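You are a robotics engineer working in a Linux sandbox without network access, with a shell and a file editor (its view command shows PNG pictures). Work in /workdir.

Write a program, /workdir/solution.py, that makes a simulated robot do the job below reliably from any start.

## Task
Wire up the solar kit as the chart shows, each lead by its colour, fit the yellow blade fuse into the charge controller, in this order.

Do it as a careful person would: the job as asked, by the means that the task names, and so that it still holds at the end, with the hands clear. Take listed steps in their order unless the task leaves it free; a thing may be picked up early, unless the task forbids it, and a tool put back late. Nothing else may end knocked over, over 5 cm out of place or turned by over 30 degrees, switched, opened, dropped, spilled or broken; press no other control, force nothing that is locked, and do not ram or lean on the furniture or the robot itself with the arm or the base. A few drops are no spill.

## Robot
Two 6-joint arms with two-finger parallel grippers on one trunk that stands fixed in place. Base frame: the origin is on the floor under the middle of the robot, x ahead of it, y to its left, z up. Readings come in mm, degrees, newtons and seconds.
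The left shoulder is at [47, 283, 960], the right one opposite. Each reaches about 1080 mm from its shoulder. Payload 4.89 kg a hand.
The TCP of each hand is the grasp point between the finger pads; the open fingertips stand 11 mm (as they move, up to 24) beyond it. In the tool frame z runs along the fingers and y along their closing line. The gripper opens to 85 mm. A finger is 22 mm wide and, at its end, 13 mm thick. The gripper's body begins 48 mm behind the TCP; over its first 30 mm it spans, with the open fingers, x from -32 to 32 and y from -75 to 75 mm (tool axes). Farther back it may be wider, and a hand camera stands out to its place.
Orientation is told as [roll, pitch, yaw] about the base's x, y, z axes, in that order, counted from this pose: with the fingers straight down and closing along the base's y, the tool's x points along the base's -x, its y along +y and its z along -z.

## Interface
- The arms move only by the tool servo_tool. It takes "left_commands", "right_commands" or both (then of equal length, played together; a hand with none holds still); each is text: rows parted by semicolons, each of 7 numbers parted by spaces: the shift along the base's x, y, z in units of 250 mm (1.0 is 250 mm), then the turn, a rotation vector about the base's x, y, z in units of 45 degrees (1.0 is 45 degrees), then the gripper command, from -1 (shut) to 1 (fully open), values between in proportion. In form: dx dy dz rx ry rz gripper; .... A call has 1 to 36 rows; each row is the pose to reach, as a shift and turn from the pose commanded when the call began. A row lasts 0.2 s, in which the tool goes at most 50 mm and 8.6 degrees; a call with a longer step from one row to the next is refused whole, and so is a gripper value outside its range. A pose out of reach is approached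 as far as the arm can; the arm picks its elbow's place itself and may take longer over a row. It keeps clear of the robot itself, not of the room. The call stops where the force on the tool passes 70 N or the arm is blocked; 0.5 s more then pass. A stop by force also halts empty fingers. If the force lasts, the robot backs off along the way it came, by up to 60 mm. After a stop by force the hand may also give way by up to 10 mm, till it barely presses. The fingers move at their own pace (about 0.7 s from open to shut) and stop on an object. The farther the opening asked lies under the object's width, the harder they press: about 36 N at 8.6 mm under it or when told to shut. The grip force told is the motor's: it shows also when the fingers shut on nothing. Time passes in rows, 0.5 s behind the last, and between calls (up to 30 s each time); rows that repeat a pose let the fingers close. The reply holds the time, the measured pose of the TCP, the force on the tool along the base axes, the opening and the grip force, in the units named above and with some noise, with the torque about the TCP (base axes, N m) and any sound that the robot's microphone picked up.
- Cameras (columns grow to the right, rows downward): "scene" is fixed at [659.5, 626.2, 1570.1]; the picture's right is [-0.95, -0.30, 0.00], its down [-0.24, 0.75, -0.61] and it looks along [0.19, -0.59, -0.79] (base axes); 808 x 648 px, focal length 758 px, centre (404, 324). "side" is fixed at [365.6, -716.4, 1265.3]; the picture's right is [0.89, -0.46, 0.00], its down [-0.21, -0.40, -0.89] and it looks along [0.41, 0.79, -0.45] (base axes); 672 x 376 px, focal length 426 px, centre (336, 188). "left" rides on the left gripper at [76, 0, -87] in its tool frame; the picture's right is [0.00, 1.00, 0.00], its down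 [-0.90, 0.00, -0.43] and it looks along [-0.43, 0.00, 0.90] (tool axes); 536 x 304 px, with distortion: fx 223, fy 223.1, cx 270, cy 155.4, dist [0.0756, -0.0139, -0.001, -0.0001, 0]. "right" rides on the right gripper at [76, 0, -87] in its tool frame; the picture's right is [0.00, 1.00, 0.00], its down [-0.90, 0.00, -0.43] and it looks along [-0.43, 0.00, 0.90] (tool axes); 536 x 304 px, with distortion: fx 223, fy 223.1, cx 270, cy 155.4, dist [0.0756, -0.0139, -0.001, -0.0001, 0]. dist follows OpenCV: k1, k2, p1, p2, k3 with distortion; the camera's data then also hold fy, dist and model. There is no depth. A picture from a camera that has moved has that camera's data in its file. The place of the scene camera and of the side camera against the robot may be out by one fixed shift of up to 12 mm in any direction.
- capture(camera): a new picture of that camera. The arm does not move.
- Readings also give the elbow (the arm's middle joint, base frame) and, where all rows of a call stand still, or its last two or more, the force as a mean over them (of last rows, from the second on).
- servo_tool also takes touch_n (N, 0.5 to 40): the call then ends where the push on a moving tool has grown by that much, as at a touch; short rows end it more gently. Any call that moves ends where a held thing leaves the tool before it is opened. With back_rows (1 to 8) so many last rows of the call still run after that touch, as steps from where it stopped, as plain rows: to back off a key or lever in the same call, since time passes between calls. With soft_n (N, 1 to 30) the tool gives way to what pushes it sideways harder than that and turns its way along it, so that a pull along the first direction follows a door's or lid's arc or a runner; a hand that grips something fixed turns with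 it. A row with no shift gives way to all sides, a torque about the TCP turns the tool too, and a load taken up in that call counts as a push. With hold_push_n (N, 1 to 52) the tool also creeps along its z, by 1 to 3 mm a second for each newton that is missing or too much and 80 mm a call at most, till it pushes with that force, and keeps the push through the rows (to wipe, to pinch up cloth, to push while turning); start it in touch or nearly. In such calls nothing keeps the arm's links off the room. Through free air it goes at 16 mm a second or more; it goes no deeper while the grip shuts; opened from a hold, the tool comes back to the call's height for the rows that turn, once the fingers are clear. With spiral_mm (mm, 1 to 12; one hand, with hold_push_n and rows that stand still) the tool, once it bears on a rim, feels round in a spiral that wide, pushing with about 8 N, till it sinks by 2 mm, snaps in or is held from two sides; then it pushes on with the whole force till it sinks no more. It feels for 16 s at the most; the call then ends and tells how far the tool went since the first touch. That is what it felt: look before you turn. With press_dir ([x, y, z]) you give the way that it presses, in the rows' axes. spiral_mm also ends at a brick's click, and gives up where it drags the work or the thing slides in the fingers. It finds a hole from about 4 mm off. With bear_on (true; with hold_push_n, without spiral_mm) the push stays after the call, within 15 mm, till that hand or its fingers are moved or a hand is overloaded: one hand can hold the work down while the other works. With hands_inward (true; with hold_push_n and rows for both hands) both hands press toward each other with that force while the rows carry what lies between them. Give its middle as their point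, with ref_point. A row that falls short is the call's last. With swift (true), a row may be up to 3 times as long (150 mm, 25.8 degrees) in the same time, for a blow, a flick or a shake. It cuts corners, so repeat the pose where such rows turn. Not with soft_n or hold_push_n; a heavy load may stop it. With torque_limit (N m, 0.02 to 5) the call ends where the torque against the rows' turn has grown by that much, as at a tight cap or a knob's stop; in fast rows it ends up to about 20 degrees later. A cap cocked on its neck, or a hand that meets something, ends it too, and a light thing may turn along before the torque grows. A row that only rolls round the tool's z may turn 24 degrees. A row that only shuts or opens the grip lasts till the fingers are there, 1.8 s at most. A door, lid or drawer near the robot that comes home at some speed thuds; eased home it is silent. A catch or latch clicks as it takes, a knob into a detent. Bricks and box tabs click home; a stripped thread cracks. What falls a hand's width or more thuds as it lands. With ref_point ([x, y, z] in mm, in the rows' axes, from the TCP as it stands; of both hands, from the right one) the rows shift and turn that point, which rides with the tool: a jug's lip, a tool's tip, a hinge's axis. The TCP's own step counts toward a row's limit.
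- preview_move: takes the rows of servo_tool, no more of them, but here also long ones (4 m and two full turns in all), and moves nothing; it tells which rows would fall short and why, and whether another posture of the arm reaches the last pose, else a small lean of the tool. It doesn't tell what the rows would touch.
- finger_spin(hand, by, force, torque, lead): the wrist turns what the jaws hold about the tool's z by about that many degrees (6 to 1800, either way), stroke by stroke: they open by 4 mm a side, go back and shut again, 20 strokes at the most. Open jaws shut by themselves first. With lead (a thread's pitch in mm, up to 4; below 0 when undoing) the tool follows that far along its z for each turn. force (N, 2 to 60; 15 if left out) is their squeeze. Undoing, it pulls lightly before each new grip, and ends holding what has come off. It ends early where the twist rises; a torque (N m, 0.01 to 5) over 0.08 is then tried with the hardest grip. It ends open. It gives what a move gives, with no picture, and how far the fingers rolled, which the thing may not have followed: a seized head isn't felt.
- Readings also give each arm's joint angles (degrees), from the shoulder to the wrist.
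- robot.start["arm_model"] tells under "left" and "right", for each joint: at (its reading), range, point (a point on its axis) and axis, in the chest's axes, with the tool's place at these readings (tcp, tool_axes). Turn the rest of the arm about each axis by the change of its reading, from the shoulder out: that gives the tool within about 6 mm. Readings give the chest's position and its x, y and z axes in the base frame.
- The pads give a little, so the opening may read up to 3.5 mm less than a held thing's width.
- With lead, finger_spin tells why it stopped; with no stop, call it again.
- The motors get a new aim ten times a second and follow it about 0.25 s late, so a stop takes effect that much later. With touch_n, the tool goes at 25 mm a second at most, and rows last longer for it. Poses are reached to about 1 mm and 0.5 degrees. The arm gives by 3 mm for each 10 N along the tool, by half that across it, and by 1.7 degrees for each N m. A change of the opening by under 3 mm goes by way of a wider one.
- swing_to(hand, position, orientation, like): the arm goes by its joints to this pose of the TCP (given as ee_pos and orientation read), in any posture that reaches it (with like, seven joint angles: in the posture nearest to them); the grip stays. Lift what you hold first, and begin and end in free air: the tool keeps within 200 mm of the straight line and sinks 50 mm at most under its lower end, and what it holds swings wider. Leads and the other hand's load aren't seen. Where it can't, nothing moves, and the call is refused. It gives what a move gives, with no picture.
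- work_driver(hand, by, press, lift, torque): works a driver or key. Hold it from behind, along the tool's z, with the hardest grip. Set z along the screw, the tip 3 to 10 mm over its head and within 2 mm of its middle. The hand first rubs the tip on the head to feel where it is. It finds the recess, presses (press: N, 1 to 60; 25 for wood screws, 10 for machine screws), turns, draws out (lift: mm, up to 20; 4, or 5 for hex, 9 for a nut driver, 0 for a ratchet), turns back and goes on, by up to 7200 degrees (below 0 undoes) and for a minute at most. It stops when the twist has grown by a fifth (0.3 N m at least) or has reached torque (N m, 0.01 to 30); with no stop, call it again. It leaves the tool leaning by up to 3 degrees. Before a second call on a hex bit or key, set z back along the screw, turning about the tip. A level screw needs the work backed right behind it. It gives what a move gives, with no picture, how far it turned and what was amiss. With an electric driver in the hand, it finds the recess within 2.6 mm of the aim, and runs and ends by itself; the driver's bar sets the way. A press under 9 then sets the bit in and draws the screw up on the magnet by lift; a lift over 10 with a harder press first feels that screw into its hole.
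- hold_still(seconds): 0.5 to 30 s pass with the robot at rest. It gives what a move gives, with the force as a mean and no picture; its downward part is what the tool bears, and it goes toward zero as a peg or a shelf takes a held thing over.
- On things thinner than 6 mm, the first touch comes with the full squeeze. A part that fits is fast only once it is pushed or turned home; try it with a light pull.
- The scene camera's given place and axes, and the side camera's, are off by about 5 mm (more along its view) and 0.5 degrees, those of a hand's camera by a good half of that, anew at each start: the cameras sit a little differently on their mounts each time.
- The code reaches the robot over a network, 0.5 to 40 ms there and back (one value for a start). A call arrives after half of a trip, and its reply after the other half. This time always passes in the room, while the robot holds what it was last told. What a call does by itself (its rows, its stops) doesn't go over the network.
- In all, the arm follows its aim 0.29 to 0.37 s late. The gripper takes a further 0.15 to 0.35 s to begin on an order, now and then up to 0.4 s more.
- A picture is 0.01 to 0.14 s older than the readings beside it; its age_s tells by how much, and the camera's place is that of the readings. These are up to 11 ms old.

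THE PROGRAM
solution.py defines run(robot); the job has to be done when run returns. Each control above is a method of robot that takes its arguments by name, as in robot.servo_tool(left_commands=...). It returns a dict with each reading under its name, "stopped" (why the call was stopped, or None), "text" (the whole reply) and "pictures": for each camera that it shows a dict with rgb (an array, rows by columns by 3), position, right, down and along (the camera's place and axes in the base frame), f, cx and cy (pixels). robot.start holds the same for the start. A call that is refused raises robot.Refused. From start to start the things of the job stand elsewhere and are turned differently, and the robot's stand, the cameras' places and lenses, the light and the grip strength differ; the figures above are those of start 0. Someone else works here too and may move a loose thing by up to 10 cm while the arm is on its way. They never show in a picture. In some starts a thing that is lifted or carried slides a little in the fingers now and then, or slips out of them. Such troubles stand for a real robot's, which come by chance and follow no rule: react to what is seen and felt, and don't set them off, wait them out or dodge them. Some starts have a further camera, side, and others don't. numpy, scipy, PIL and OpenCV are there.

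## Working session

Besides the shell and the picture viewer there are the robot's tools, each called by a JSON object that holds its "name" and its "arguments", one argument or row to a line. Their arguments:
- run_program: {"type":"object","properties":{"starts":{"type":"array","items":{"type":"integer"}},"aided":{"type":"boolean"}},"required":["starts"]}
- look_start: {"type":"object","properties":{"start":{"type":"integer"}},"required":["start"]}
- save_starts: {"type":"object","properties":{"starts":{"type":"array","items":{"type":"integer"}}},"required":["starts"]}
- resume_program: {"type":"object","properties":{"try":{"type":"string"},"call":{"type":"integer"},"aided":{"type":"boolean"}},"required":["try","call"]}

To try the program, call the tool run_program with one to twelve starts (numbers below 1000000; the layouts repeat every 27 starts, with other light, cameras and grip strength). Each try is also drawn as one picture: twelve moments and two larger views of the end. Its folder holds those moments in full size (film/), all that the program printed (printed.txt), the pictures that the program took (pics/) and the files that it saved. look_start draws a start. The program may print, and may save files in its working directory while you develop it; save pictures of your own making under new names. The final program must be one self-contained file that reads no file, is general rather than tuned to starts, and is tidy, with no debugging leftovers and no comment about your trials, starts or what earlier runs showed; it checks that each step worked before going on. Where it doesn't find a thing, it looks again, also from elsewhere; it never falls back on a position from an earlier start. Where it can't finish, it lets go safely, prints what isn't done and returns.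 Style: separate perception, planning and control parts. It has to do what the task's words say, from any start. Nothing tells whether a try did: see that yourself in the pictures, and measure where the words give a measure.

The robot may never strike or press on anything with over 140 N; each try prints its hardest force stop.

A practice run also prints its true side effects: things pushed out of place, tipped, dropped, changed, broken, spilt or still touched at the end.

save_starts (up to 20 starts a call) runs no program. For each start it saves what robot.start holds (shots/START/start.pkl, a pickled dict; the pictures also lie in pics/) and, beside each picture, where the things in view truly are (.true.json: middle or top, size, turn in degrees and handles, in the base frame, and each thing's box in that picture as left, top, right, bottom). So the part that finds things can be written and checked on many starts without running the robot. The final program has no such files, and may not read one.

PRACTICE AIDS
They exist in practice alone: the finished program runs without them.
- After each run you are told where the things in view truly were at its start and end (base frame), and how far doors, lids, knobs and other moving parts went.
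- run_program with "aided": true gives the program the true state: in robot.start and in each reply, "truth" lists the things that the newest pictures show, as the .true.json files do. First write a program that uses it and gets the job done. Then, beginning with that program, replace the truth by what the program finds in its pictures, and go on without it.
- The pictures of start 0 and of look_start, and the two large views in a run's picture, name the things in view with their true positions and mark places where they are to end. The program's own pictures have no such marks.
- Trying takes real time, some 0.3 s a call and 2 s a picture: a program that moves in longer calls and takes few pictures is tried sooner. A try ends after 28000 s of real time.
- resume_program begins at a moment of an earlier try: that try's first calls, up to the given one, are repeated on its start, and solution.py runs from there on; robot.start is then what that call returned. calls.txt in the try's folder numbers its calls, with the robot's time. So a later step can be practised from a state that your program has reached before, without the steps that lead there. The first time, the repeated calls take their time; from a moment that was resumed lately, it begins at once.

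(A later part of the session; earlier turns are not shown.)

```bash
cd /workdir && wc -l src/* && cat src/60_job*
```

```text
    19 src/00_head.py
   102 src/10_geometry.py
   144 src/20_kit.py
   182 src/30_view.py
   206 src/32_find_kit.py
   215 src/34_find_things.py
   158 src/36_close_up.py
   189 src/40_space.py
   134 src/42_grasps.py
   284 src/44_plans.py
    47 src/46_sequence.py
   148 src/50_arms.py
   204 src/52_skills.py
   429 src/60_job.py
  2461 total


# ======================================================================================
# The job
# ======================================================================================

class Survey:
    """Finds the fixed parts, reads the chart and calibrates the hand cameras."""

    # (heading, tilt, roll) of the looks at the controller's sockets
    CALIBRATION_LOOKS = ((0, 38, 0), (35, 30, 0), (0, 20, 22), (0, 20, -22), (-35, 30, 0))

    def __init__(self, arms):
        self.arms, self.space = arms, arms.space
        self.overviews = []

    def find_kit(self):
        kit = Kit(self._calibrate(self._find_controller()))
        kit.sockets.update({("controller", port): mouth for port, mouth in zip(PORTS, port_mouths(kit.frame))})
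        self._find_devices(kit)
        self.space.update(kit)
        self._locate_sockets(kit)
        self.space.update(kit)
        return kit

    def _overview(self, ahead, spread):
        """One look with each hand, from high up."""
        views = self.arms.view_both([vec(ahead, y, BENCH_HEIGHT + 20) for y in (spread, -spread)], 420, 25)
        self.overviews += views
        return views

    def _find_controller(self):
        for ahead, spread in ((880, 220), (880, 420), (960, 180), (760, 250)):
            for holder in map(find_holder, self._overview(ahead, spread)):
                frame = None if holder is None else self._confirm(level_pose(holder - HOLDER_TOP + 8 * UP, 0.0))
                if frame is not None:
                    return frame
        raise Setback("the charge controller was not found")

    def _confirm(self, guess):
        """The controller's frame if it stands near the guess. Nothing is mapped yet, so the hand feels its way."""
        try:
            for distance, tilt in ((200, 40), (270, 32)):
                for view in self.arms.view(None, guess.to_world((0, 0, SOCKET_HEIGHT)), distance, 0, tilt, touch_n=8.0):
                    frame = find_controller(view, guess)
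                    if frame is not None:
                        return frame
        except Setback as setback:
            print(f"Setback: {setback}")
        return None

    def _calibrate(self, rough):
        self.space.update(Kit(rough))
        views = []
        for distance in (200, 175, 240):
            views += [view for hand in HANDS for look in self.CALIBRATION_LOOKS
                      for view in self.arms.view(hand, rough.to_world((0, 0, SOCKET_HEIGHT)), distance, *look)]
            frame = calibrate(views, rough)
            if frame is not None:
                return frame
        raise Setback("the views of the controller disagree")

    def _find_devices(self, kit):
        for offset in (None, 300, -300, 480, -480):
            if offset is not None:
                self.overviews += self.arms.view(None, kit.frame.to_world((0, offset, 20)), 340, 0, 35)
            places = find_devices(self.overviews, kit.frame)
            if places is not None:
                kit.sockets.update({(device, device): place for device, place in places.items()})
                return
        raise Setback("not all four devices were found")

    def _locate_sockets(self, kit):
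        views = []
        for device in sorted(PORTS, key=lambda name: kit.sockets[name, name][1]):
            guess, mouth = kit.sockets[device, device], None
            for distance, heading, tilt in ((160, 0, 40), (160, 25, 35), (160, -25, 35), (130, 0, 48), (200, 0, 25)):
                views += self.arms.view(None, guess, distance, heading, tilt)
                near = [view for view in views if np.linalg.norm(view.pose.p - guess) < 270]
                mouth = locate_socket(near, kit.frame, guess)
                if mouth is not None:
                    break
            if mouth is None:
                raise Setback(f"the {device}'s socket was not found")
            kit.sockets[device, device] = mouth

    def read_wiring(self, kit):
        """The lead colour for each port."""
        for offset, *look in ((0, 400, 0, 55), (80, 380, 10, 48), (-80, 380, -10, 48), (0, 480, 0, 42)):
            for view in self.arms.view(None, kit.frame.to_world((280, offset, 125)), *look):
                wiring = read_chart(view, kit.frame)
                trace("chart", wiring)  #DEV
                if wiring is not None:
                    return wiring
        raise Setback("the chart could not be read")


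class Bench:
    """Keeps track of the loose things, and looks for them where they are not as last seen."""

    SOCKET_LOOKS = ((190, 0, 25), (190, 30, 25), (190, -30, 25), (230, 0, 0))      # (distance, heading, tilt)

    def __init__(self, arms, kit):
        self.arms, self.kit = arms, kit
        self.things = []
        self.table = None
        self.fuse_on_table = True

    def take_stock(self, loose):
        """Look over the whole table, for the rest and for the things of these colours."""
        frame, colours = self.kit.frame, (*loose, "wood")
        views = [view for x, tilt in ((-180, -6), (-50, 12))
                 for view in self.arms.view_both(frame.to_world([(x, 240, 0), (x, -240, 0)]), 310, tilt)]
        if self.table is None:
            self.kit.table_front = find_table_front(views[:2], frame) or self.kit.table_front
        self.table = TableMap(views, self.kit, loose)
        self.things = [thing for thing in self.things if thing.colour not in colours or thing.on_controller(self.kit)]
        self.things = distinct(self.things + [
            thing for view in views for colour in colours
            for thing in self._sight(view, colour, frame.to_world((-100, 0, 0)), (460, 1300))])

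    def known(self, kind, colour):
        return [thing for thing in self.things if (thing.kind, thing.colour) == (kind, colour)]

    def note(self, old, place):
        """The thing has been moved to the place, or has left the table if there is none."""
        self.things = [thing for thing in self.things if thing.name != old.name or thing.distance(old.pose.p) > 15]
        if place is not None:
            self.things.append(replace(old, pose=place))

    def note_landing(self, plug, point):
        """The lead has been hoisted by this plug, and its other plug set down under the point."""
        landed = replace(plug, pose=level_pose(vec(*point[:2], self.kit.table + HALF_HEIGHT["plug"]), 0.0))
        self.things = [thing for thing in self.things if thing.name != plug.name] + [landed]

    def find(self, kind, colour):
        """Fresh sightings of such things, and of all things of their colour, from the first place that has one."""
        self.fuse_on_table |= kind == "fuse"
        for spot, distance, tilt in self._search_looks(kind, colour):
            for view in self.arms.view(None, spot, distance, 0, tilt):
                seen = self._sight(view, colour, spot)
                best = next((thing for thing in seen if thing.kind == kind), None)
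                if best is not None and best.trust < 0.9:
                    seen = self._look_closer(best, seen)
                wanted = [thing for thing in seen if thing.kind == kind]
                if wanted:
                    self.things = [thing for thing in self.things if thing.name != wanted[0].name
                                   or kind == "plug" and thing.distance(view.pose.p) > 200] + wanted
                    return wanted, seen
        raise Missing(f"no {colour} {kind} was found")

    def _look_closer(self, thing, seen):
        """What is seen from nearer. Glare or a lead may hide the thing from one angle."""
        for tilt in (0, 20):
            for view in self.arms.view(None, thing.pose.p, 215, 0, tilt):
                seen = self._sight(view, thing.colour, thing.pose.p)
                if any(other.kind == thing.kind for other in seen):
                    return seen
        return seen

    def _search_looks(self, kind, colour):
        """(place, distance, tilt): where last seen, then all over the table, then between the devices."""
        frame = self.kit.frame
        known = [thing.pose.p for thing in self.known(kind, colour)]
        if len(known) == 2 and np.linalg.norm(known[0] - known[1]) < 120:
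            known = [np.mean(known, axis=0)]
        grid = [frame.to_world((x, y, 0)) for x in (-60, -220) for y in (0, 260, -260)]
        grid.sort(key=lambda spot: np.linalg.norm(spot - (known or [frame.p])[0]))
        return ([(spot, 215, 0) for spot in known] + [(spot, 290, 0) for spot in grid]
                + [(frame.to_world((50, y, 0)), 280, 0) for y in self.kit.gaps()]
                + [(frame.to_world((-150, y, 0)), 320, 0) for y in (500, -500)]
                + [(frame.to_world((-70, y, 0)), 250, 30) for y in range(-450, 451, 180)])

    def _sight(self, view, colour, centre, size=(400, 560)):
        fuse_too = colour == "yellow" and self.fuse_on_table
        things = find_things(view, self.kit, colour, centre, size, fuse_too)
        things = distinct(things + (find_on_controller(view, self.kit) if fuse_too else []))
        trace("sight", [(t.name, t.pose.p, round(t.pose.heading), round(t.match, 2), round(t.trust, 2)) for t in things])  #DEV
        return things

    def check_sockets(self):
        """Look at the plugs that were seated, and forget those that have come out."""
        self.arms.heard_pop, views = False, []
        for socket in sorted(self.kit.seated, key=lambda socket: self.kit.sockets[socket][1]):
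            mouth, colour, verdicts = self.kit.sockets[socket], self.kit.seated[socket], []
            near = [view for view in views if abs(view.pose.p[1] - mouth[1]) < 110]
            fresh = (view for look in self.SOCKET_LOOKS for view in self.arms.view(None, mouth, *look))
            for view in itertools.chain(near, fresh):
                views = [view]
                verdicts.append(socket_filled(view, self.kit, socket, colour))
                if verdicts[-1] or verdicts.count(False) == 2:
                    break
            if not any(verdicts) and (verdicts.count(False) == 2 or self._has_loose_plug(colour)):
                print(f"Setback: the {colour} plug has come out of the {socket[0]}")
                trace("SETBACK not seated", socket)  #DEV
                del self.kit.seated[socket]

    def _has_loose_plug(self, colour):
        self.take_stock([colour])
        return bool(self.known("plug", colour))

    def check_holder(self):
        """Look at the fuse that was fitted, and forget it if it is not there."""
        fuse = Thing("fuse", "yellow", self.kit.fuse_seat(0))
        self.arms.space.update(self.kit, [fuse])
        views = (view for heading in (0, 30, -30) for view in self.arms.view(None, fuse.pose.p, 200, heading, 35))
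        if not any(coverage(view, view.layers[fuse.colour], fuse) > 0.5 for view in views):
            print("Setback: the fuse has come out of its holder")
            self.kit.fuse_fitted = False


class Job:
    TRIES = 8          # steps for each plug, and for the fuse
    ROUNDS = 4         # of wiring and checking

    def __init__(self, robot):
        self.arms = Arms(robot, Space(robot.start))
        self.kit = self.wiring = self.bench = self.planner = self.skills = self.rest_home = None
        JOB[:] = [self]  #DEV

    def do(self):
        self.prepare()
        self.stow_fuse()
        for _ in range(self.ROUNDS):
            self.wire()
            self.restore_rest()
            if self.bench.fuse_on_table:
                self.stow_fuse()
            self.bench.check_sockets()
            if not any(map(self.open_sockets, PORTS)) and self.fit_fuse():
                return

    def prepare(self):
        self.arms.width = dict.fromkeys(HANDS, 28.0)
        survey = Survey(self.arms)
        self.kit = survey.find_kit()
        trace("frame", self.kit.frame.p, "%.2f" % self.kit.frame.heading, {k[0][:3]: v for k, v in self.kit.sockets.items() if k[0] != "controller"})  #DEV
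        self.wiring = survey.read_wiring(self.kit)
        self.planner = Planner(self.arms.space, self.kit)
        self.skills = Skills(self.arms, self.planner)
        self.bench = Bench(self.arms, self.kit)
        self.bench.take_stock(COLOURS)
        self.rest_home = next((rest.pose for rest in self.bench.known("rest", "wood")), None)

    def handle(self, kind, colour, plan_for, settled=lambda thing: False, tries=TRIES):
        """Find a thing and bring it step by step to its goal, looking anew after each step or setback."""
        for _ in range(tries):
            plan = None
            stowed = [thing for thing in self.bench.things if thing.kind != kind and thing.on_controller(self.kit)]
            self.arms.space.update(self.kit, stowed)
            try:
                things, seen = self.bench.find(kind, colour)
                things = [thing for thing in things[:2 if kind == "plug" else 1] if not settled(thing)]
                if not things:
                    return True
                thing, plan = self._choose(things, seen, plan_for)
                trace("plan", thing.name, thing.pose.p, plan and (plan.action, plan.grasp.thing.kind, "%.0f" % plan.cost, plan.grasp.hand, tuple(round(v, 1) for v in plan.grasp.style), plan.place and (plan.place.p, round(plan.place.heading)), plan.socket, plan.descent and plan.descent[0].p))  #DEV
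                if plan is None:
                    self._draw_out(thing)
                elif self._carry_out(thing, plan, [other for other in seen if other is not thing]):
                    return True
            except Missing as missing:
                print(f"Setback: {missing}")
                trace("SETBACK", missing)  #DEV
                return False
            except Setback as setback:
                print(f"Setback: {setback}")
                trace("SETBACK", setback)  #DEV
                if plan is not None:
                    self.planner.failed.append(plan.grasp)
                self._recover()
        return False

    def _choose(self, things, seen, plan_for):
        """(thing, plan) that is cheapest; a thing that is seen badly is a second choice."""
        things = sorted(things, key=lambda thing: self.kit.frame.to_local(thing.pose.p)[0])
        best, best_cost = (things[0], None), math.inf
        for thing in things:
            handicap = 20.0 * max(0.0, 0.9 - min(thing.trust, thing.match))
            if handicap < best_cost:
                plan = plan_for(thing, Clutter(thing, self.kit, [other for other in seen if other is not thing]))
                if plan is not None and plan.cost + handicap < best_cost:
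                    best, best_cost = (thing, plan), plan.cost + handicap
        return best

    def _carry_out(self, thing, plan, neighbours):
        """Do one planned step. True if the thing has then reached its goal."""
        skills = self.skills
        skills.pinch(skills.close_in(plan.grasp, neighbours))
        if plan.action == "slide":
            skills.slide(plan.place)
        else:
            skills.lift()
            if plan.descent:
                skills.hoist(plan.descent)
                self.bench.note_landing(thing, plan.descent[0].p)
            if plan.action == "carry":
                skills.set_down(plan.place)
            elif plan.socket:
                skills.plug_in(plan.socket)
            else:
                skills.fit_fuse()
        self.bench.note(thing, plan.place and plan.place @ plan.grasp.thing.pose.inverse() @ thing.pose)
        return plan.action == "fit" or plan.descent is not None

    def _draw_out(self, thing):
        way = self.planner.dragging(thing)
        if way is None:
            raise Missing(f"the {thing.name} is out of the hands' reach")
        self.skills.drag(*way)
        self.bench.note(thing, thing.pose.shifted(way[2]))

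    def _recover(self):
        """After a setback, put down what is still in the hand and note where it should be looked for."""
        skills = self.skills
        if skills.grasp is None:
            return
        hand, thing, opening = skills.grasp.hand, skills.grasp.thing, skills.grasp.opening
        now = self.arms.pose(hand) @ skills.held
        others = [other for other in self.bench.things if other.distance(thing.pose.p) > 15]
        place = self.planner.resting_place(thing, now, others)
        try:
            if skills.holding():
                skills.set_down(place)
            else:
                place = level_pose(vec(*now.p[:2], place.p[2]), now.heading)
        except Setback as setback:
            print(f"Setback: {setback}")
            trace("SETBACK in recovery", setback)  #DEV
        if skills.grasp is not None:
            skills.grasp = None
            self.arms.grip(hand, opening)
        self.bench.note(thing, place)

    def stow_fuse(self):
        """Lay the fuse on the controller, where no lead can cover it or sweep it away."""
        plan_for = functools.partial(self.planner.for_fuse, fit=False)
        stowed = self.handle("fuse", "yellow", plan_for, settled=lambda fuse: fuse.on_controller(self.kit))
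        self.bench.fuse_on_table = not stowed

    def open_sockets(self, port):
        return [socket for socket in ((port, port), ("controller", port)) if socket not in self.kit.seated]

    def connect(self, port):
        """Plug in what is still loose of the port's lead."""
        colour, sockets = self.wiring[port], self.open_sockets(port)
        if len(sockets) == 2:
            plan_for = functools.partial(self.planner.for_first_plug, table=self.bench.table, sockets=sockets)
            self.handle("plug", colour, plan_for)
        sockets = self.open_sockets(port)
        if len(sockets) == 1:
            self.handle("plug", colour, functools.partial(self.planner.for_second_plug, socket=sockets[0]))

    def lay_aside(self, port, ports):
        """Lay the port's lead out of the way of the other ports' leads."""
        others = [other for other in ports if other != port]
        plan_for = functools.partial(self.planner.for_laying_aside, table=self.bench.table, ports=others)
        self.handle("plug", self.wiring[port], plan_for, tries=self.TRIES // 2)

    def finish_leads(self):
        """Plug in the leads that hang by one plug."""
        for port in PORTS:
            if len(self.open_sockets(port)) == 1:
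                self.connect(port)

    def wire(self):
        """Wire the leads one by one, laying aside first what is in their way."""
        self.finish_leads()
        ports, laid_aside = [port for port in PORTS if len(self.open_sockets(port)) == 2], []
        while ports:
            self.bench.take_stock([self.wiring[port] for port in ports])
            plugs = {port: [plug.pose.p for plug in self.bench.known("plug", self.wiring[port])] for port in ports}
            port, obstacle = Sequence(self.kit, self.wiring, self.bench.table, plugs).next_step(laid_aside)
            trace("order", port, obstacle)  #DEV
            if obstacle is None:
                self.connect(port)
                ports.remove(port)
            else:
                self.lay_aside(obstacle, ports)
                laid_aside.append(obstacle)
            if self.arms.heard_pop:
                self.bench.check_sockets()
                self.finish_leads()

    def restore_rest(self):
        """Put the fuse rest back if the leads have swept it aside."""
        home = self.rest_home

        def in_place(rest):
            trace("rest off by %.0f %.0f" % (rest.distance(home.p), wrap_half(rest.pose.heading - home.heading)))  #DEV
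            return rest.distance(home.p) < 35 and abs(wrap_half(rest.pose.heading - home.heading)) < 20

        if home is not None:
            self.handle("rest", "wood", functools.partial(self.planner.for_rest, home=home), settled=in_place)

    def fit_fuse(self):
        """True once the fuse is home. One that has fallen among the leads is left for the next round."""
        plan_for = functools.partial(self.planner.for_fuse, fit=True)
        self.handle("fuse", "yellow", plan_for, settled=lambda fuse: not fuse.on_controller(self.kit))
        if self.kit.fuse_fitted:
            self.bench.check_holder()
        return self.kit.fuse_fitted

    def withdraw(self):
        for hand in HANDS:
            try:
                self.arms.travel({hand: self.arms.space.parking(hand)})
            except Setback as setback:
                print(f"Setback: {setback}")

    def undone(self):
        """What is left of the job, in words."""
        if self.wiring is None:
            return ["the whole job"]
        plugs = [f"the {self.wiring[port]} lead's plug in the {device}" for port in PORTS
                 for device, _ in self.open_sockets(port)]
        return plugs + ([] if self.kit.fuse_fitted else ["the fuse"])


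def run(robot):
    job = Job(robot)
    try:
        job.do()
        for y in (200, -200): job.arms.view(None, job.kit.frame.to_world((-100, y, 0)), 330, 0, 0)  #DEV
    except Setback as setback:
        print(f"Given up: {setback}")
    job.withdraw()
    undone = job.undone()
    print("Not done: " + "; ".join(undone) if undone else "Done: the kit is wired and the fuse is fitted.")
```

```bash
cd /workdir && cat src/00_head.py src/10_geometry.py src/20_kit.py src/40_space.py
```

```text
"""Wire the solar kit as its chart shows, then fit the blade fuse.

Units are mm, degrees, newtons and seconds. Positions are in the robot's base frame.
The file has five parts: geometry, perception, planning, control and the job itself.
"""
import functools
import heapq
import itertools
import math
from collections import Counter
from dataclasses import dataclass, field, replace
from typing import NamedTuple

import cv2
import numpy as np
from scipy import ndimage
from scipy.optimize import least_squares, minimize
from scipy.spatial.transform import Rotation


# ======================================================================================
# Geometry
# ======================================================================================

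HANDS = ("left", "right")
UP = np.array([0.0, 0.0, 1.0])
FINGERS_DOWN = np.diag([-1.0, 1.0, -1.0])


class Setback(Exception):
    """A step did not work out; the caller may look again and retry."""


class Missing(Setback):
    """A thing cannot be found or reached, so that an immediate retry is of no use."""


def vec(*values):
    return np.array(values, float)


def unit(v):
    return v / np.maximum(np.linalg.norm(v, axis=-1, keepdims=True), 1e-9)


def wrap(angle):
    return (angle + 180.0) % 360.0 - 180.0


def wrap_half(angle):
    """The least turn that has the same effect on a thing whose two ends are alike."""
    return wrap(2 * angle) / 2


def heading_vector(heading):
    return vec(math.cos(math.radians(heading)), math.sin(math.radians(heading)), 0.0)


def heading_of(v):
    return math.degrees(math.atan2(v[1], v[0]))


def turn(axis, angle):
    return Rotation.from_euler(axis, angle, degrees=True).as_matrix()


def from_rotvec(rotvec):
    return Rotation.from_rotvec(rotvec, degrees=True).as_matrix()


def to_rotvec(matrix):
    return Rotation.from_matrix(matrix).as_rotvec(degrees=True)


def tool_axes(heading, tilt=0.0, roll=0.0):
    """Fingers lean toward the heading by tilt and to its left by roll; the camera rides behind."""
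    return turn("z", heading) @ turn("x", roll) @ turn("y", -tilt) @ FINGERS_DOWN


@dataclass
class Pose:
    """A frame: its origin, and its axes as the columns of a matrix."""
    p: np.ndarray
    R: np.ndarray

    def __matmul__(self, other):
        return Pose(self.p + self.R @ other.p, self.R @ other.R)

    def inverse(self):
        return Pose(-self.R.T @ self.p, self.R.T)

    def to_world(self, points):
        return np.asarray(points, float) @ self.R.T + self.p

    def to_local(self, points):
        return (np.asarray(points, float) - self.p) @ self.R

    def shifted(self, offset):
        return Pose(self.p + offset, self.R)

    def turned(self, rotvec, pivot):
        R = from_rotvec(rotvec)
        return Pose(pivot + R @ (self.p - pivot), R @ self.R)

    @property
    def heading(self):
        return heading_of(self.R[:, 0])


def level_pose(point, heading):
    return Pose(np.asarray(point, float), turn("z", heading))


def box_corners(low, high):
    return np.array(list(itertools.product(*zip(low, high))), float)


def fingertip_reach(opening):
    """How far the fingertips stand beyond the TCP; the four-bar fingers advance as they shut."""
    return math.sqrt(57.5 ** 2 - (opening / 2 - 5.7) ** 2) - 33.2


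# --- What is known of the kit and of the hands: sizes, never places -------------------

PORTS = ("battery", "panel", "fan", "lamp")      # as labelled on chart and controller, left to right
PORT_OFFSETS = (75.0, 25.0, -25.0, -75.0)        # of the controller's sockets, from its middle
COLOURS = ("red", "yellow", "blue", "white")
BENCH_HEIGHT = 740.0                             # only aims the first looks; it is then measured
SOCKET_HEIGHT = 35.5
CASE_HEIGHT = 65.7
LEAD_LENGTH = 540.0
HANGING_LENGTH = 620.0                           # from one plug's middle to the other's tip
STIFF_END = 45.0                                 # a seated plug's lead leaves the socket straight for so far

# Boxes (low corner, high corner). The origin is on the table under the middle of the device's
# front; x runs into the device. The first box of each is its case.
DEVICE_BOXES = {
    "controller": [((0, -110, 0), (122, 110, CASE_HEIGHT)), ((37.5, -16.5, 0), (53, 16.5, 77.6))],
    "battery": [((0, -55, 0), (162, 55, 128)), ((25, -8, 0), (135, 8, 162))],
    "panel": [((0, -45, 0), (100, 45, CASE_HEIGHT)), ((18, -82, 62), (70, 82, 135)),
              ((60, -82, 100), (130, 82, 195)), ((120, -82, 160), (205, 82, 265))],
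    "fan": [((0, -50, 0), (135, 50, CASE_HEIGHT)), ((42, -88, 70), (130, 88, 250))],
    "lamp": [((0, -40, 0), (80, 40, CASE_HEIGHT)), ((22, -20, 0), (62, 20, 130)),
             ((11, -18, 132), (73, 18, 178)), ((24, -31, 132), (60, 31, 178)), ((20, -22, 124), (64, 22, 187))],
}
BACKDROP_BOX = ((165, -700, 0), (450, 700, 280))  # the chart stands somewhere in here
HOLDER_TOP = vec(45.3, 0.0, 77.6)

PLUG_WIDTH = 14.0       # a plug's origin is the middle of its body; x points to its tip
PLUG_NOSE = 14.5
PLUG_TIP = 24.0
FUSE_WIDTH = 29.0       # the fuse's origin is the middle of its body; x points along its blades
FUSE_LENGTH = 19.0
FUSE_THICKNESS = 9.0
BLADE_LENGTH = 11.0
REST_SIZE = (44.0, 52.0, 16.0)

CAMERA_IN_TOOL = vec(76.0, 0.0, -87.0)
CLEAR_SIGHT = unit(vec(-0.28, 0.0, 0.96))        # tool axes: from the camera past the fingertips


def rounded_box(size, radius):
    """Points whose hull is a box with chamfered edges."""
    half = np.array(size) / 2
    return np.vstack([box_corners(-(half - inset), half - inset) for inset in radius * (1 - np.eye(3))])


def rod(start, end, radius):
    """Points whose hull is a round rod along x."""
    angles = np.radians(np.arange(0, 360, 45))
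    return np.array([(x, radius * math.cos(a), radius * math.sin(a)) for x in (start, end) for a in angles])


BARREL = rod(14.0, PLUG_TIP, 3.0)
BLADES = [box_corners((FUSE_LENGTH / 2 + 1, y - 3.5, -0.4), (FUSE_LENGTH / 2 + BLADE_LENGTH - 1, y + 3.5, 0.4))
          for y in (-7.7, 7.7)]
# The coloured parts of each kind of thing, its body first. A "lead" is a finger's width of cable.
SHAPES = {
    "plug": [rounded_box((28.0, PLUG_WIDTH, PLUG_WIDTH), 1.3), rod(-24.0, -14.0, 3.7), rod(-32.0, -24.0, 2.2)],
    "fuse": [rounded_box((FUSE_LENGTH, FUSE_WIDTH, FUSE_THICKNESS), 0.2)],
    "rest": [rounded_box(REST_SIZE, 1.0)],
    "lead": [rod(-11.0, 11.0, 2.0)],
}
METAL_PARTS = {"plug": [BARREL], "fuse": BLADES, "rest": [], "lead": []}
HALF_HEIGHT = {kind: hulls[0][:, 2].max() for kind, hulls in SHAPES.items()}


def finger_boxes(opening):
    """Boxes in the tool frame that hold the fingers and their links."""
    inner, tip = opening / 2, fingertip_reach(opening)
    one_side = [((-11, inner, tip - 40), (11, inner + 13, tip)),
                ((-20, inner - 1, tip - 75), (20, inner + 22, tip - 36)),
                ((-14, inner + 15, tip - 80), (14, inner + 42, tip - 38)),
                ((-14, 30, -95), (14, 70, tip - 62))]
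    mirrored = [((lo[0], -hi[1], lo[2]), (hi[0], -lo[1], hi[2])) for lo, hi in one_side]
    return np.array(one_side + mirrored, float)


@dataclass
class Kit:
    """Where the fixed parts stand. frame is the controller's; the devices stand in line with it."""
    frame: Pose
    sockets: dict = field(default_factory=dict)   # (device, port) -> middle of the socket's mouth
    seated: dict = field(default_factory=dict)    # (device, port) -> colour of the plug in it
    table_front: float = -300.0                   # x of the table's near edge in frame
    fuse_fitted: bool = False

    @property
    def table(self):
        return self.frame.p[2]

    def on_table(self, points, margin):
        """Whether the points lie that far inside the part of the table that the leads can get to."""
        local = self.frame.to_local(points)
        width = max(abs(self.frame.to_local(mouth)[1]) for mouth in self.sockets.values()) + LEAD_LENGTH / 2
        return (local[..., 0] > self.table_front + margin) & (np.abs(local[..., 1]) < width - margin)

    def gaps(self):
        """The y in frame of the narrow gaps between the devices, those beside the controller first."""
        middles = {device: self.frame.to_local(self.sockets[device, device])[1] for device in PORTS} | {"controller": 0}
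        edges = sorted(y + corner[1] for device, y in middles.items() for corner in DEVICE_BOXES[device][0])
        return sorted(((a + b) / 2 for a, b in zip(edges[1::2], edges[2::2]) if b - a > 20), key=abs)

    def device_boxes(self):
        """The devices' boxes in frame."""
        boxes = list(DEVICE_BOXES["controller"]) + [BACKDROP_BOX]
        for (device, _), mouth in self.sockets.items():
            if device != "controller":
                foot = self.frame.to_local(mouth) * vec(1, 1, 0)
                boxes += [np.add(box, foot) for box in DEVICE_BOXES[device]]
        return np.array(boxes, float)

    def plug_boxes(self):
        """The seated plugs' boxes in frame, each with the stiff first stretch of its lead."""
        boxes = []
        for socket in self.seated:
            mouth = self.frame.to_local(self.sockets[socket])
            boxes += [(mouth + (-30, -8, -8), mouth + (0, 8, 8)), (mouth + (-48, -4, -5), mouth + (0, 4, 4))]
        return np.array(boxes, float).reshape(-1, 2, 3)

    def span(self, port):
        """How far to the left of its socket on the controller the device's socket is."""
        return (self.sockets[port, port] - self.sockets["controller", port]) @ self.frame.R[:, 1]

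    def is_wide(self, port):
        """Whether the port's sockets are so far apart that a hand has room inside the V of its lead."""
        return abs(self.span(port)) > LEAD_LENGTH / 2

    def clearance(self, port, points):
        """How far the points will lie from the port's stiff lead once it is wired: a wide V, or a narrow U."""
        local = (points - (self.sockets[port, port] + self.sockets["controller", port]) / 2) @ self.frame.R
        arm, half = LEAD_LENGTH / 2 - STIFF_END, abs(self.span(port)) / 2
        if not self.is_wide(port):
            return np.abs(local[..., 1]) - 0.75 * half
        depth = math.sqrt(max(arm ** 2 - half ** 2, 0.0))
        return np.abs(depth * np.abs(local[..., 1]) - half * (local[..., 0] + STIFF_END + depth)) / arm

    def fuse_seat(self, heading):
        """The pose of the fuse when it is home in its holder; it fits either way round."""
        return self.frame @ Pose(HOLDER_TOP + FUSE_LENGTH / 2 * UP, turn("z", heading) @ turn("y", 90))

    def seat(self, socket):
        """The pose of a plug that is home in the socket."""
        return Pose(self.sockets[socket] - PLUG_NOSE * self.frame.R[:, 0], self.frame.R)



# ======================================================================================
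# Planning
# ======================================================================================

WRIST_RADIUS = 45.0
HOVER_HEIGHT = 55.0


class ArmModel:
    """The reach of one arm with its elbow up, from the robot's own description of its joints."""

    def __init__(self, joints, chest):
        points, axes = np.array(joints["point"], float), np.array(joints["axis"], float)
        wrist = points[5] + axes[5] * ((points[6] - points[5]) @ axes[5])
        self.base = chest.to_world(points[0])
        self.offset = (wrist - points[0]) @ axes[1]
        self.hand = np.linalg.norm(joints["tcp"] - wrist)
        upper, fore, self.link = np.linalg.norm(
            np.cross([points[3] - points[1], points[4] - points[3], wrist - points[4]], axes[1]), axis=1)
        self.longest = upper + fore - 20.0

    def heading(self, pose):
        """The heading of the plane in which the arm folds."""
        out = pose.p - self.hand * pose.R[:, 2] - self.base
        return heading_of(out) - math.degrees(math.asin(self.offset / max(math.hypot(*out[:2]), 200.0)))

    def wrist_balls(self, pose):
        """Centres of balls that hold the wrist; None if the pose is out of reach."""
        heading = self.heading(pose)
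        ahead, side = heading_vector(heading), heading_vector(heading + 90)
        link = unit(np.cross(pose.R[:, 2], side))
        wrist = pose.p - self.hand * pose.R[:, 2]
        joint = wrist - self.link * link
        stretch = math.hypot((joint - self.base) @ ahead, joint[2] - self.base[2])
        if not 300 < stretch < self.longest or link @ pose.R[:, 0] > math.cos(math.radians(14)):
            return None
        return np.vstack([wrist + np.outer((-25, 15, 50, 85), pose.R[:, 2]), wrist - np.outer((50, 115), link),
                          joint - np.outer((0.4, 0.8, 1.2), self.offset * side)])


@functools.lru_cache(maxsize=None)
def hand_points(opening):
    """Points on the hand's surface, in the tool frame."""
    inner, tip = opening / 2, fingertip_reach(opening)
    knuckle = 63 + 0.25 * inner
    points = []
    for back in range(0, 100, 8):
        outer = np.interp(back, (0, 26, 36, 46, 54, 84), (*(inner + vec(13, 13, 18, 30, 34)), knuckle))
        half = 11 if back < 30 else 14
        for side in (-1, 1):
            points += [(x, side * y, tip - back) for x in (-half, 0, half) for y in ((inner + outer) / 2, outer)]
            points += [(x, side * inner, tip - back) for x in ((-11, 11) if back < 38 else (-20, 20))]
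    for angle in np.radians(np.arange(0, 360, 24)):
        points += [(radius * math.cos(angle), 40 * math.sin(angle), z)
                   for radius, z in ((32, -48), (32, -70), (39, -88), (39, -115), (41, -142))]
    for low, high in (((45, -16, -116), (98, 16, -80)), ((-58, -21, -118), (-35, 21, -79))):
        points += list(itertools.product(*np.linspace(low, high, 3).T))
    return np.array(points, float)


def gap_to_boxes(points, boxes):
    """The least distance from any of the points to any of the boxes."""
    outside = np.maximum(np.maximum(boxes[:, :1] - points, points - boxes[:, 1:]), 0)
    return math.sqrt((outside ** 2).sum(axis=2).min(initial=1e8))


def lean_and_spin(axes):
    """Split a tool orientation into its lean from the vertical (a rotation vector) and a spin about it."""
    lean = unit(np.cross(-UP, axes[:, 2])) * math.degrees(math.acos(np.clip(-axes[2, 2], -1, 1)))
    return lean, heading_of((from_rotvec(-lean) @ axes @ FINGERS_DOWN)[:, 0])


class Space:
    """Where the hands may go: within their reach and clear of the table and the kit."""

    TRAVEL_HEIGHT = 50.0     # over the table: above the loose things and the leads
    TRAVEL_GAP = 10.0
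    HOIST_HEIGHT = HANGING_LENGTH + 45.0
    # (share of the way, height, tilt) of the hand that lays a hanging lead down
    DESCENT = ((0, HOIST_HEIGHT, 85), (0.05, 570, 85), (0.2, 500, 85), (0.55, 420, 72), (0.85, 290, 52), (1, 160, 32))

    def __init__(self, start):
        chest = Pose(vec(*start["chest position"]), np.array(start["chest axes"], float).T)
        self.arms = {hand: ArmModel(start["arm_model"][hand], chest) for hand in HANDS}
        self.frame = level_pose(BENCH_HEIGHT * UP, 0.0)
        self.boxes = np.zeros((0, 2, 3))

    def update(self, kit, things=()):
        """Take the kit as it now stands, and these loose things, as obstacles."""
        corners = [kit.frame.to_local(thing.pose.to_world(thing.extent)) for thing in things]
        loose = np.reshape([(points.min(axis=0), points.max(axis=0)) for points in corners], (-1, 2, 3))
        self.frame, self.boxes = kit.frame, np.concatenate([kit.device_boxes(), kit.plug_boxes(), loose])

    def gap(self, hand, pose, opening, floor=0.0, load=()):
        """The hand's distance from the kit; -1 if out of reach or lower than floor over the table."""
        balls = self.arms[hand].wrist_balls(pose)
        if balls is None:
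            return -1.0
        points = self.frame.to_local(pose.to_world(np.vstack([hand_points(round(opening)), *load])))
        if points[:, 2].min() < floor:
            return -1.0
        near = (self.boxes[:, 0] < points.max(axis=0) + 60) & (self.boxes[:, 1] > points.min(axis=0) - 60)
        return min(gap_to_boxes(points, self.boxes[near.all(axis=1)]),
                   gap_to_boxes(self.frame.to_local(balls), self.boxes) - WRIST_RADIUS)

    def path(self, hand, waypoints, step=10.0):
        """Closely spaced poses through the waypoints; the wrist spins the way that its joint allows."""
        def coordinates(pose):
            (lean, spin), ahead = lean_and_spin(pose.R), self.arms[hand].heading(pose)
            return np.r_[pose.p, lean, ahead + wrap(spin - ahead)]

        poses = [waypoints[0]]
        for a, b in itertools.pairwise(map(coordinates, waypoints)):
            count = math.ceil(max(np.linalg.norm((b - a)[:3]), 4 * np.linalg.norm((b - a)[3:]), 1e-3) / step)
            poses += [Pose(c[:3], from_rotvec(c[3:6]) @ tool_axes(c[6])) for c in np.linspace(a, b, count + 1)[1:]]
        return poses

    def clear(self, hand, waypoints, opening, margin, floor=0.0, load=()):
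        return all(self.gap(hand, pose, opening, floor, load) >= margin
                   for pose in self.path(hand, waypoints, 15.0)[:0:-1])

    def route(self, hand, start, goal, opening, load=()):
        """Waypoints from start to goal, as straight as the kit allows; None if there is no way."""
        gaps = [self.gap(hand, end, opening, -9, load) for end in (start, goal)]
        margin = np.clip(0.6 * min(gaps), 0.2, self.TRAVEL_GAP)
        points = np.vstack([hand_points(round(opening)), *load])
        lowest = min(end.to_world(points)[:, 2].min() for end in (start, goal))
        floor = min(self.TRAVEL_HEIGHT, lowest - self.frame.p[2] - 3)

        def aside(pose, back, up):
            inward = unit((self.arms[hand].base - pose.p) * vec(1, 1, 0))
            return pose.shifted(back * unit(inward - self.frame.R[:, 0]) + up * UP)

        detours = sorted(itertools.product((0, 40, 90, 170), (0, 30, 80, 160)), key=sum)
        tries = [[]] + [[aside(start, *way), aside(goal, *way)] for way in detours[1:]]
        tries += [[aside(start, 0, up), aside(start, back, up), aside(goal, back, up), aside(goal, 0, up)]
                  for back in (90, 170) for up in (0, 60, 120)]
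        for vias in tries:
            if self.clear(hand, [start, *vias, goal], opening, margin, floor, load):
                return [*vias, goal]
        return None

    def farthest(self, hand, start, shift):
        """The pose as far along the shift as the hand can go with a plug."""
        poses = [start.shifted(share * shift) for share in np.linspace(0, 1, 9)]
        return [start, *itertools.takewhile(lambda pose: self.gap(hand, pose, PLUG_WIDTH) > PLUG_TIP, poses)][-1]

    def tipped(self, hand, start, held):
        """A pose a little higher, in which the held plug's tail points down as steeply as the hand can manage."""
        plug = start @ held
        poses = (start.turned(-angle * plug.R[:, 1], plug.p).shifted(45 * UP) for angle in (55, 40, 25))
        return next((pose for pose in poses if self.clear(hand, [start, pose], PLUG_WIDTH, 1.0)), start)

    def outstretched(self, hand, point, tilt=85.0):
        """The pose at the point with the fingers pointing away from the shoulder, in which the arm gets highest."""
        return Pose(point, tool_axes(heading_of(point - self.arms[hand].base), tilt))

    def ascent(self, hand, start):
        """Waypoints that lift a held plug, as nearly straight up as can be, till its lead hangs free; else None."""
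        aside, base = self.frame.to_local([start.p, self.arms[hand].base])[:, 1]
        for share in (0.0, 0.1, 0.2, 0.35):
            top = self.frame.to_world((-150, aside + share * (base - aside), self.HOIST_HEIGHT))
            waypoints = [self.outstretched(hand, (start.p + top) / 2, 65.0), self.outstretched(hand, top)]
            if self.clear(hand, [start, *waypoints], PLUG_WIDTH, 1.0):
                return waypoints
        return None

    def descent(self, hand, landing, end):
        """Waypoints that set a hanging plug down at the landing and lay its lead toward the end; else None."""
        along = (end - landing) * vec(1, 1, 0)
        waypoints = [self.outstretched(hand, landing + share * along + height * UP, tilt)
                     for share, height, tilt in self.DESCENT]
        return waypoints if self.clear(hand, waypoints[::-1], PLUG_WIDTH, self.TRAVEL_GAP) else None

    def viewpoint(self, hand, target, distance, heading=0.0, tilt=0.0, roll=0.0, opening=85.0):
        """A pose that shows the target clear of the fingers, as near the wish as can be; else None."""
        for more_tilt, farther in sorted(itertools.product((0, 8, 16, 26), (0, 30, 70, 120)),
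                                         key=lambda change: 5 * change[0] + change[1]):
            axes = tool_axes(heading, tilt + more_tilt, roll)
            pose = Pose(target - axes @ (CLEAR_SIGHT * (distance + farther) + CAMERA_IN_TOOL), axes)
            if self.gap(hand, pose, opening, self.TRAVEL_HEIGHT) > 1.5 * self.TRAVEL_GAP:
                return pose
        return None

    def parking(self, hand):
        base = self.arms[hand].base
        return Pose(base + vec(470.0, math.copysign(130.0, base[1]), 120.0), FINGERS_DOWN)
```

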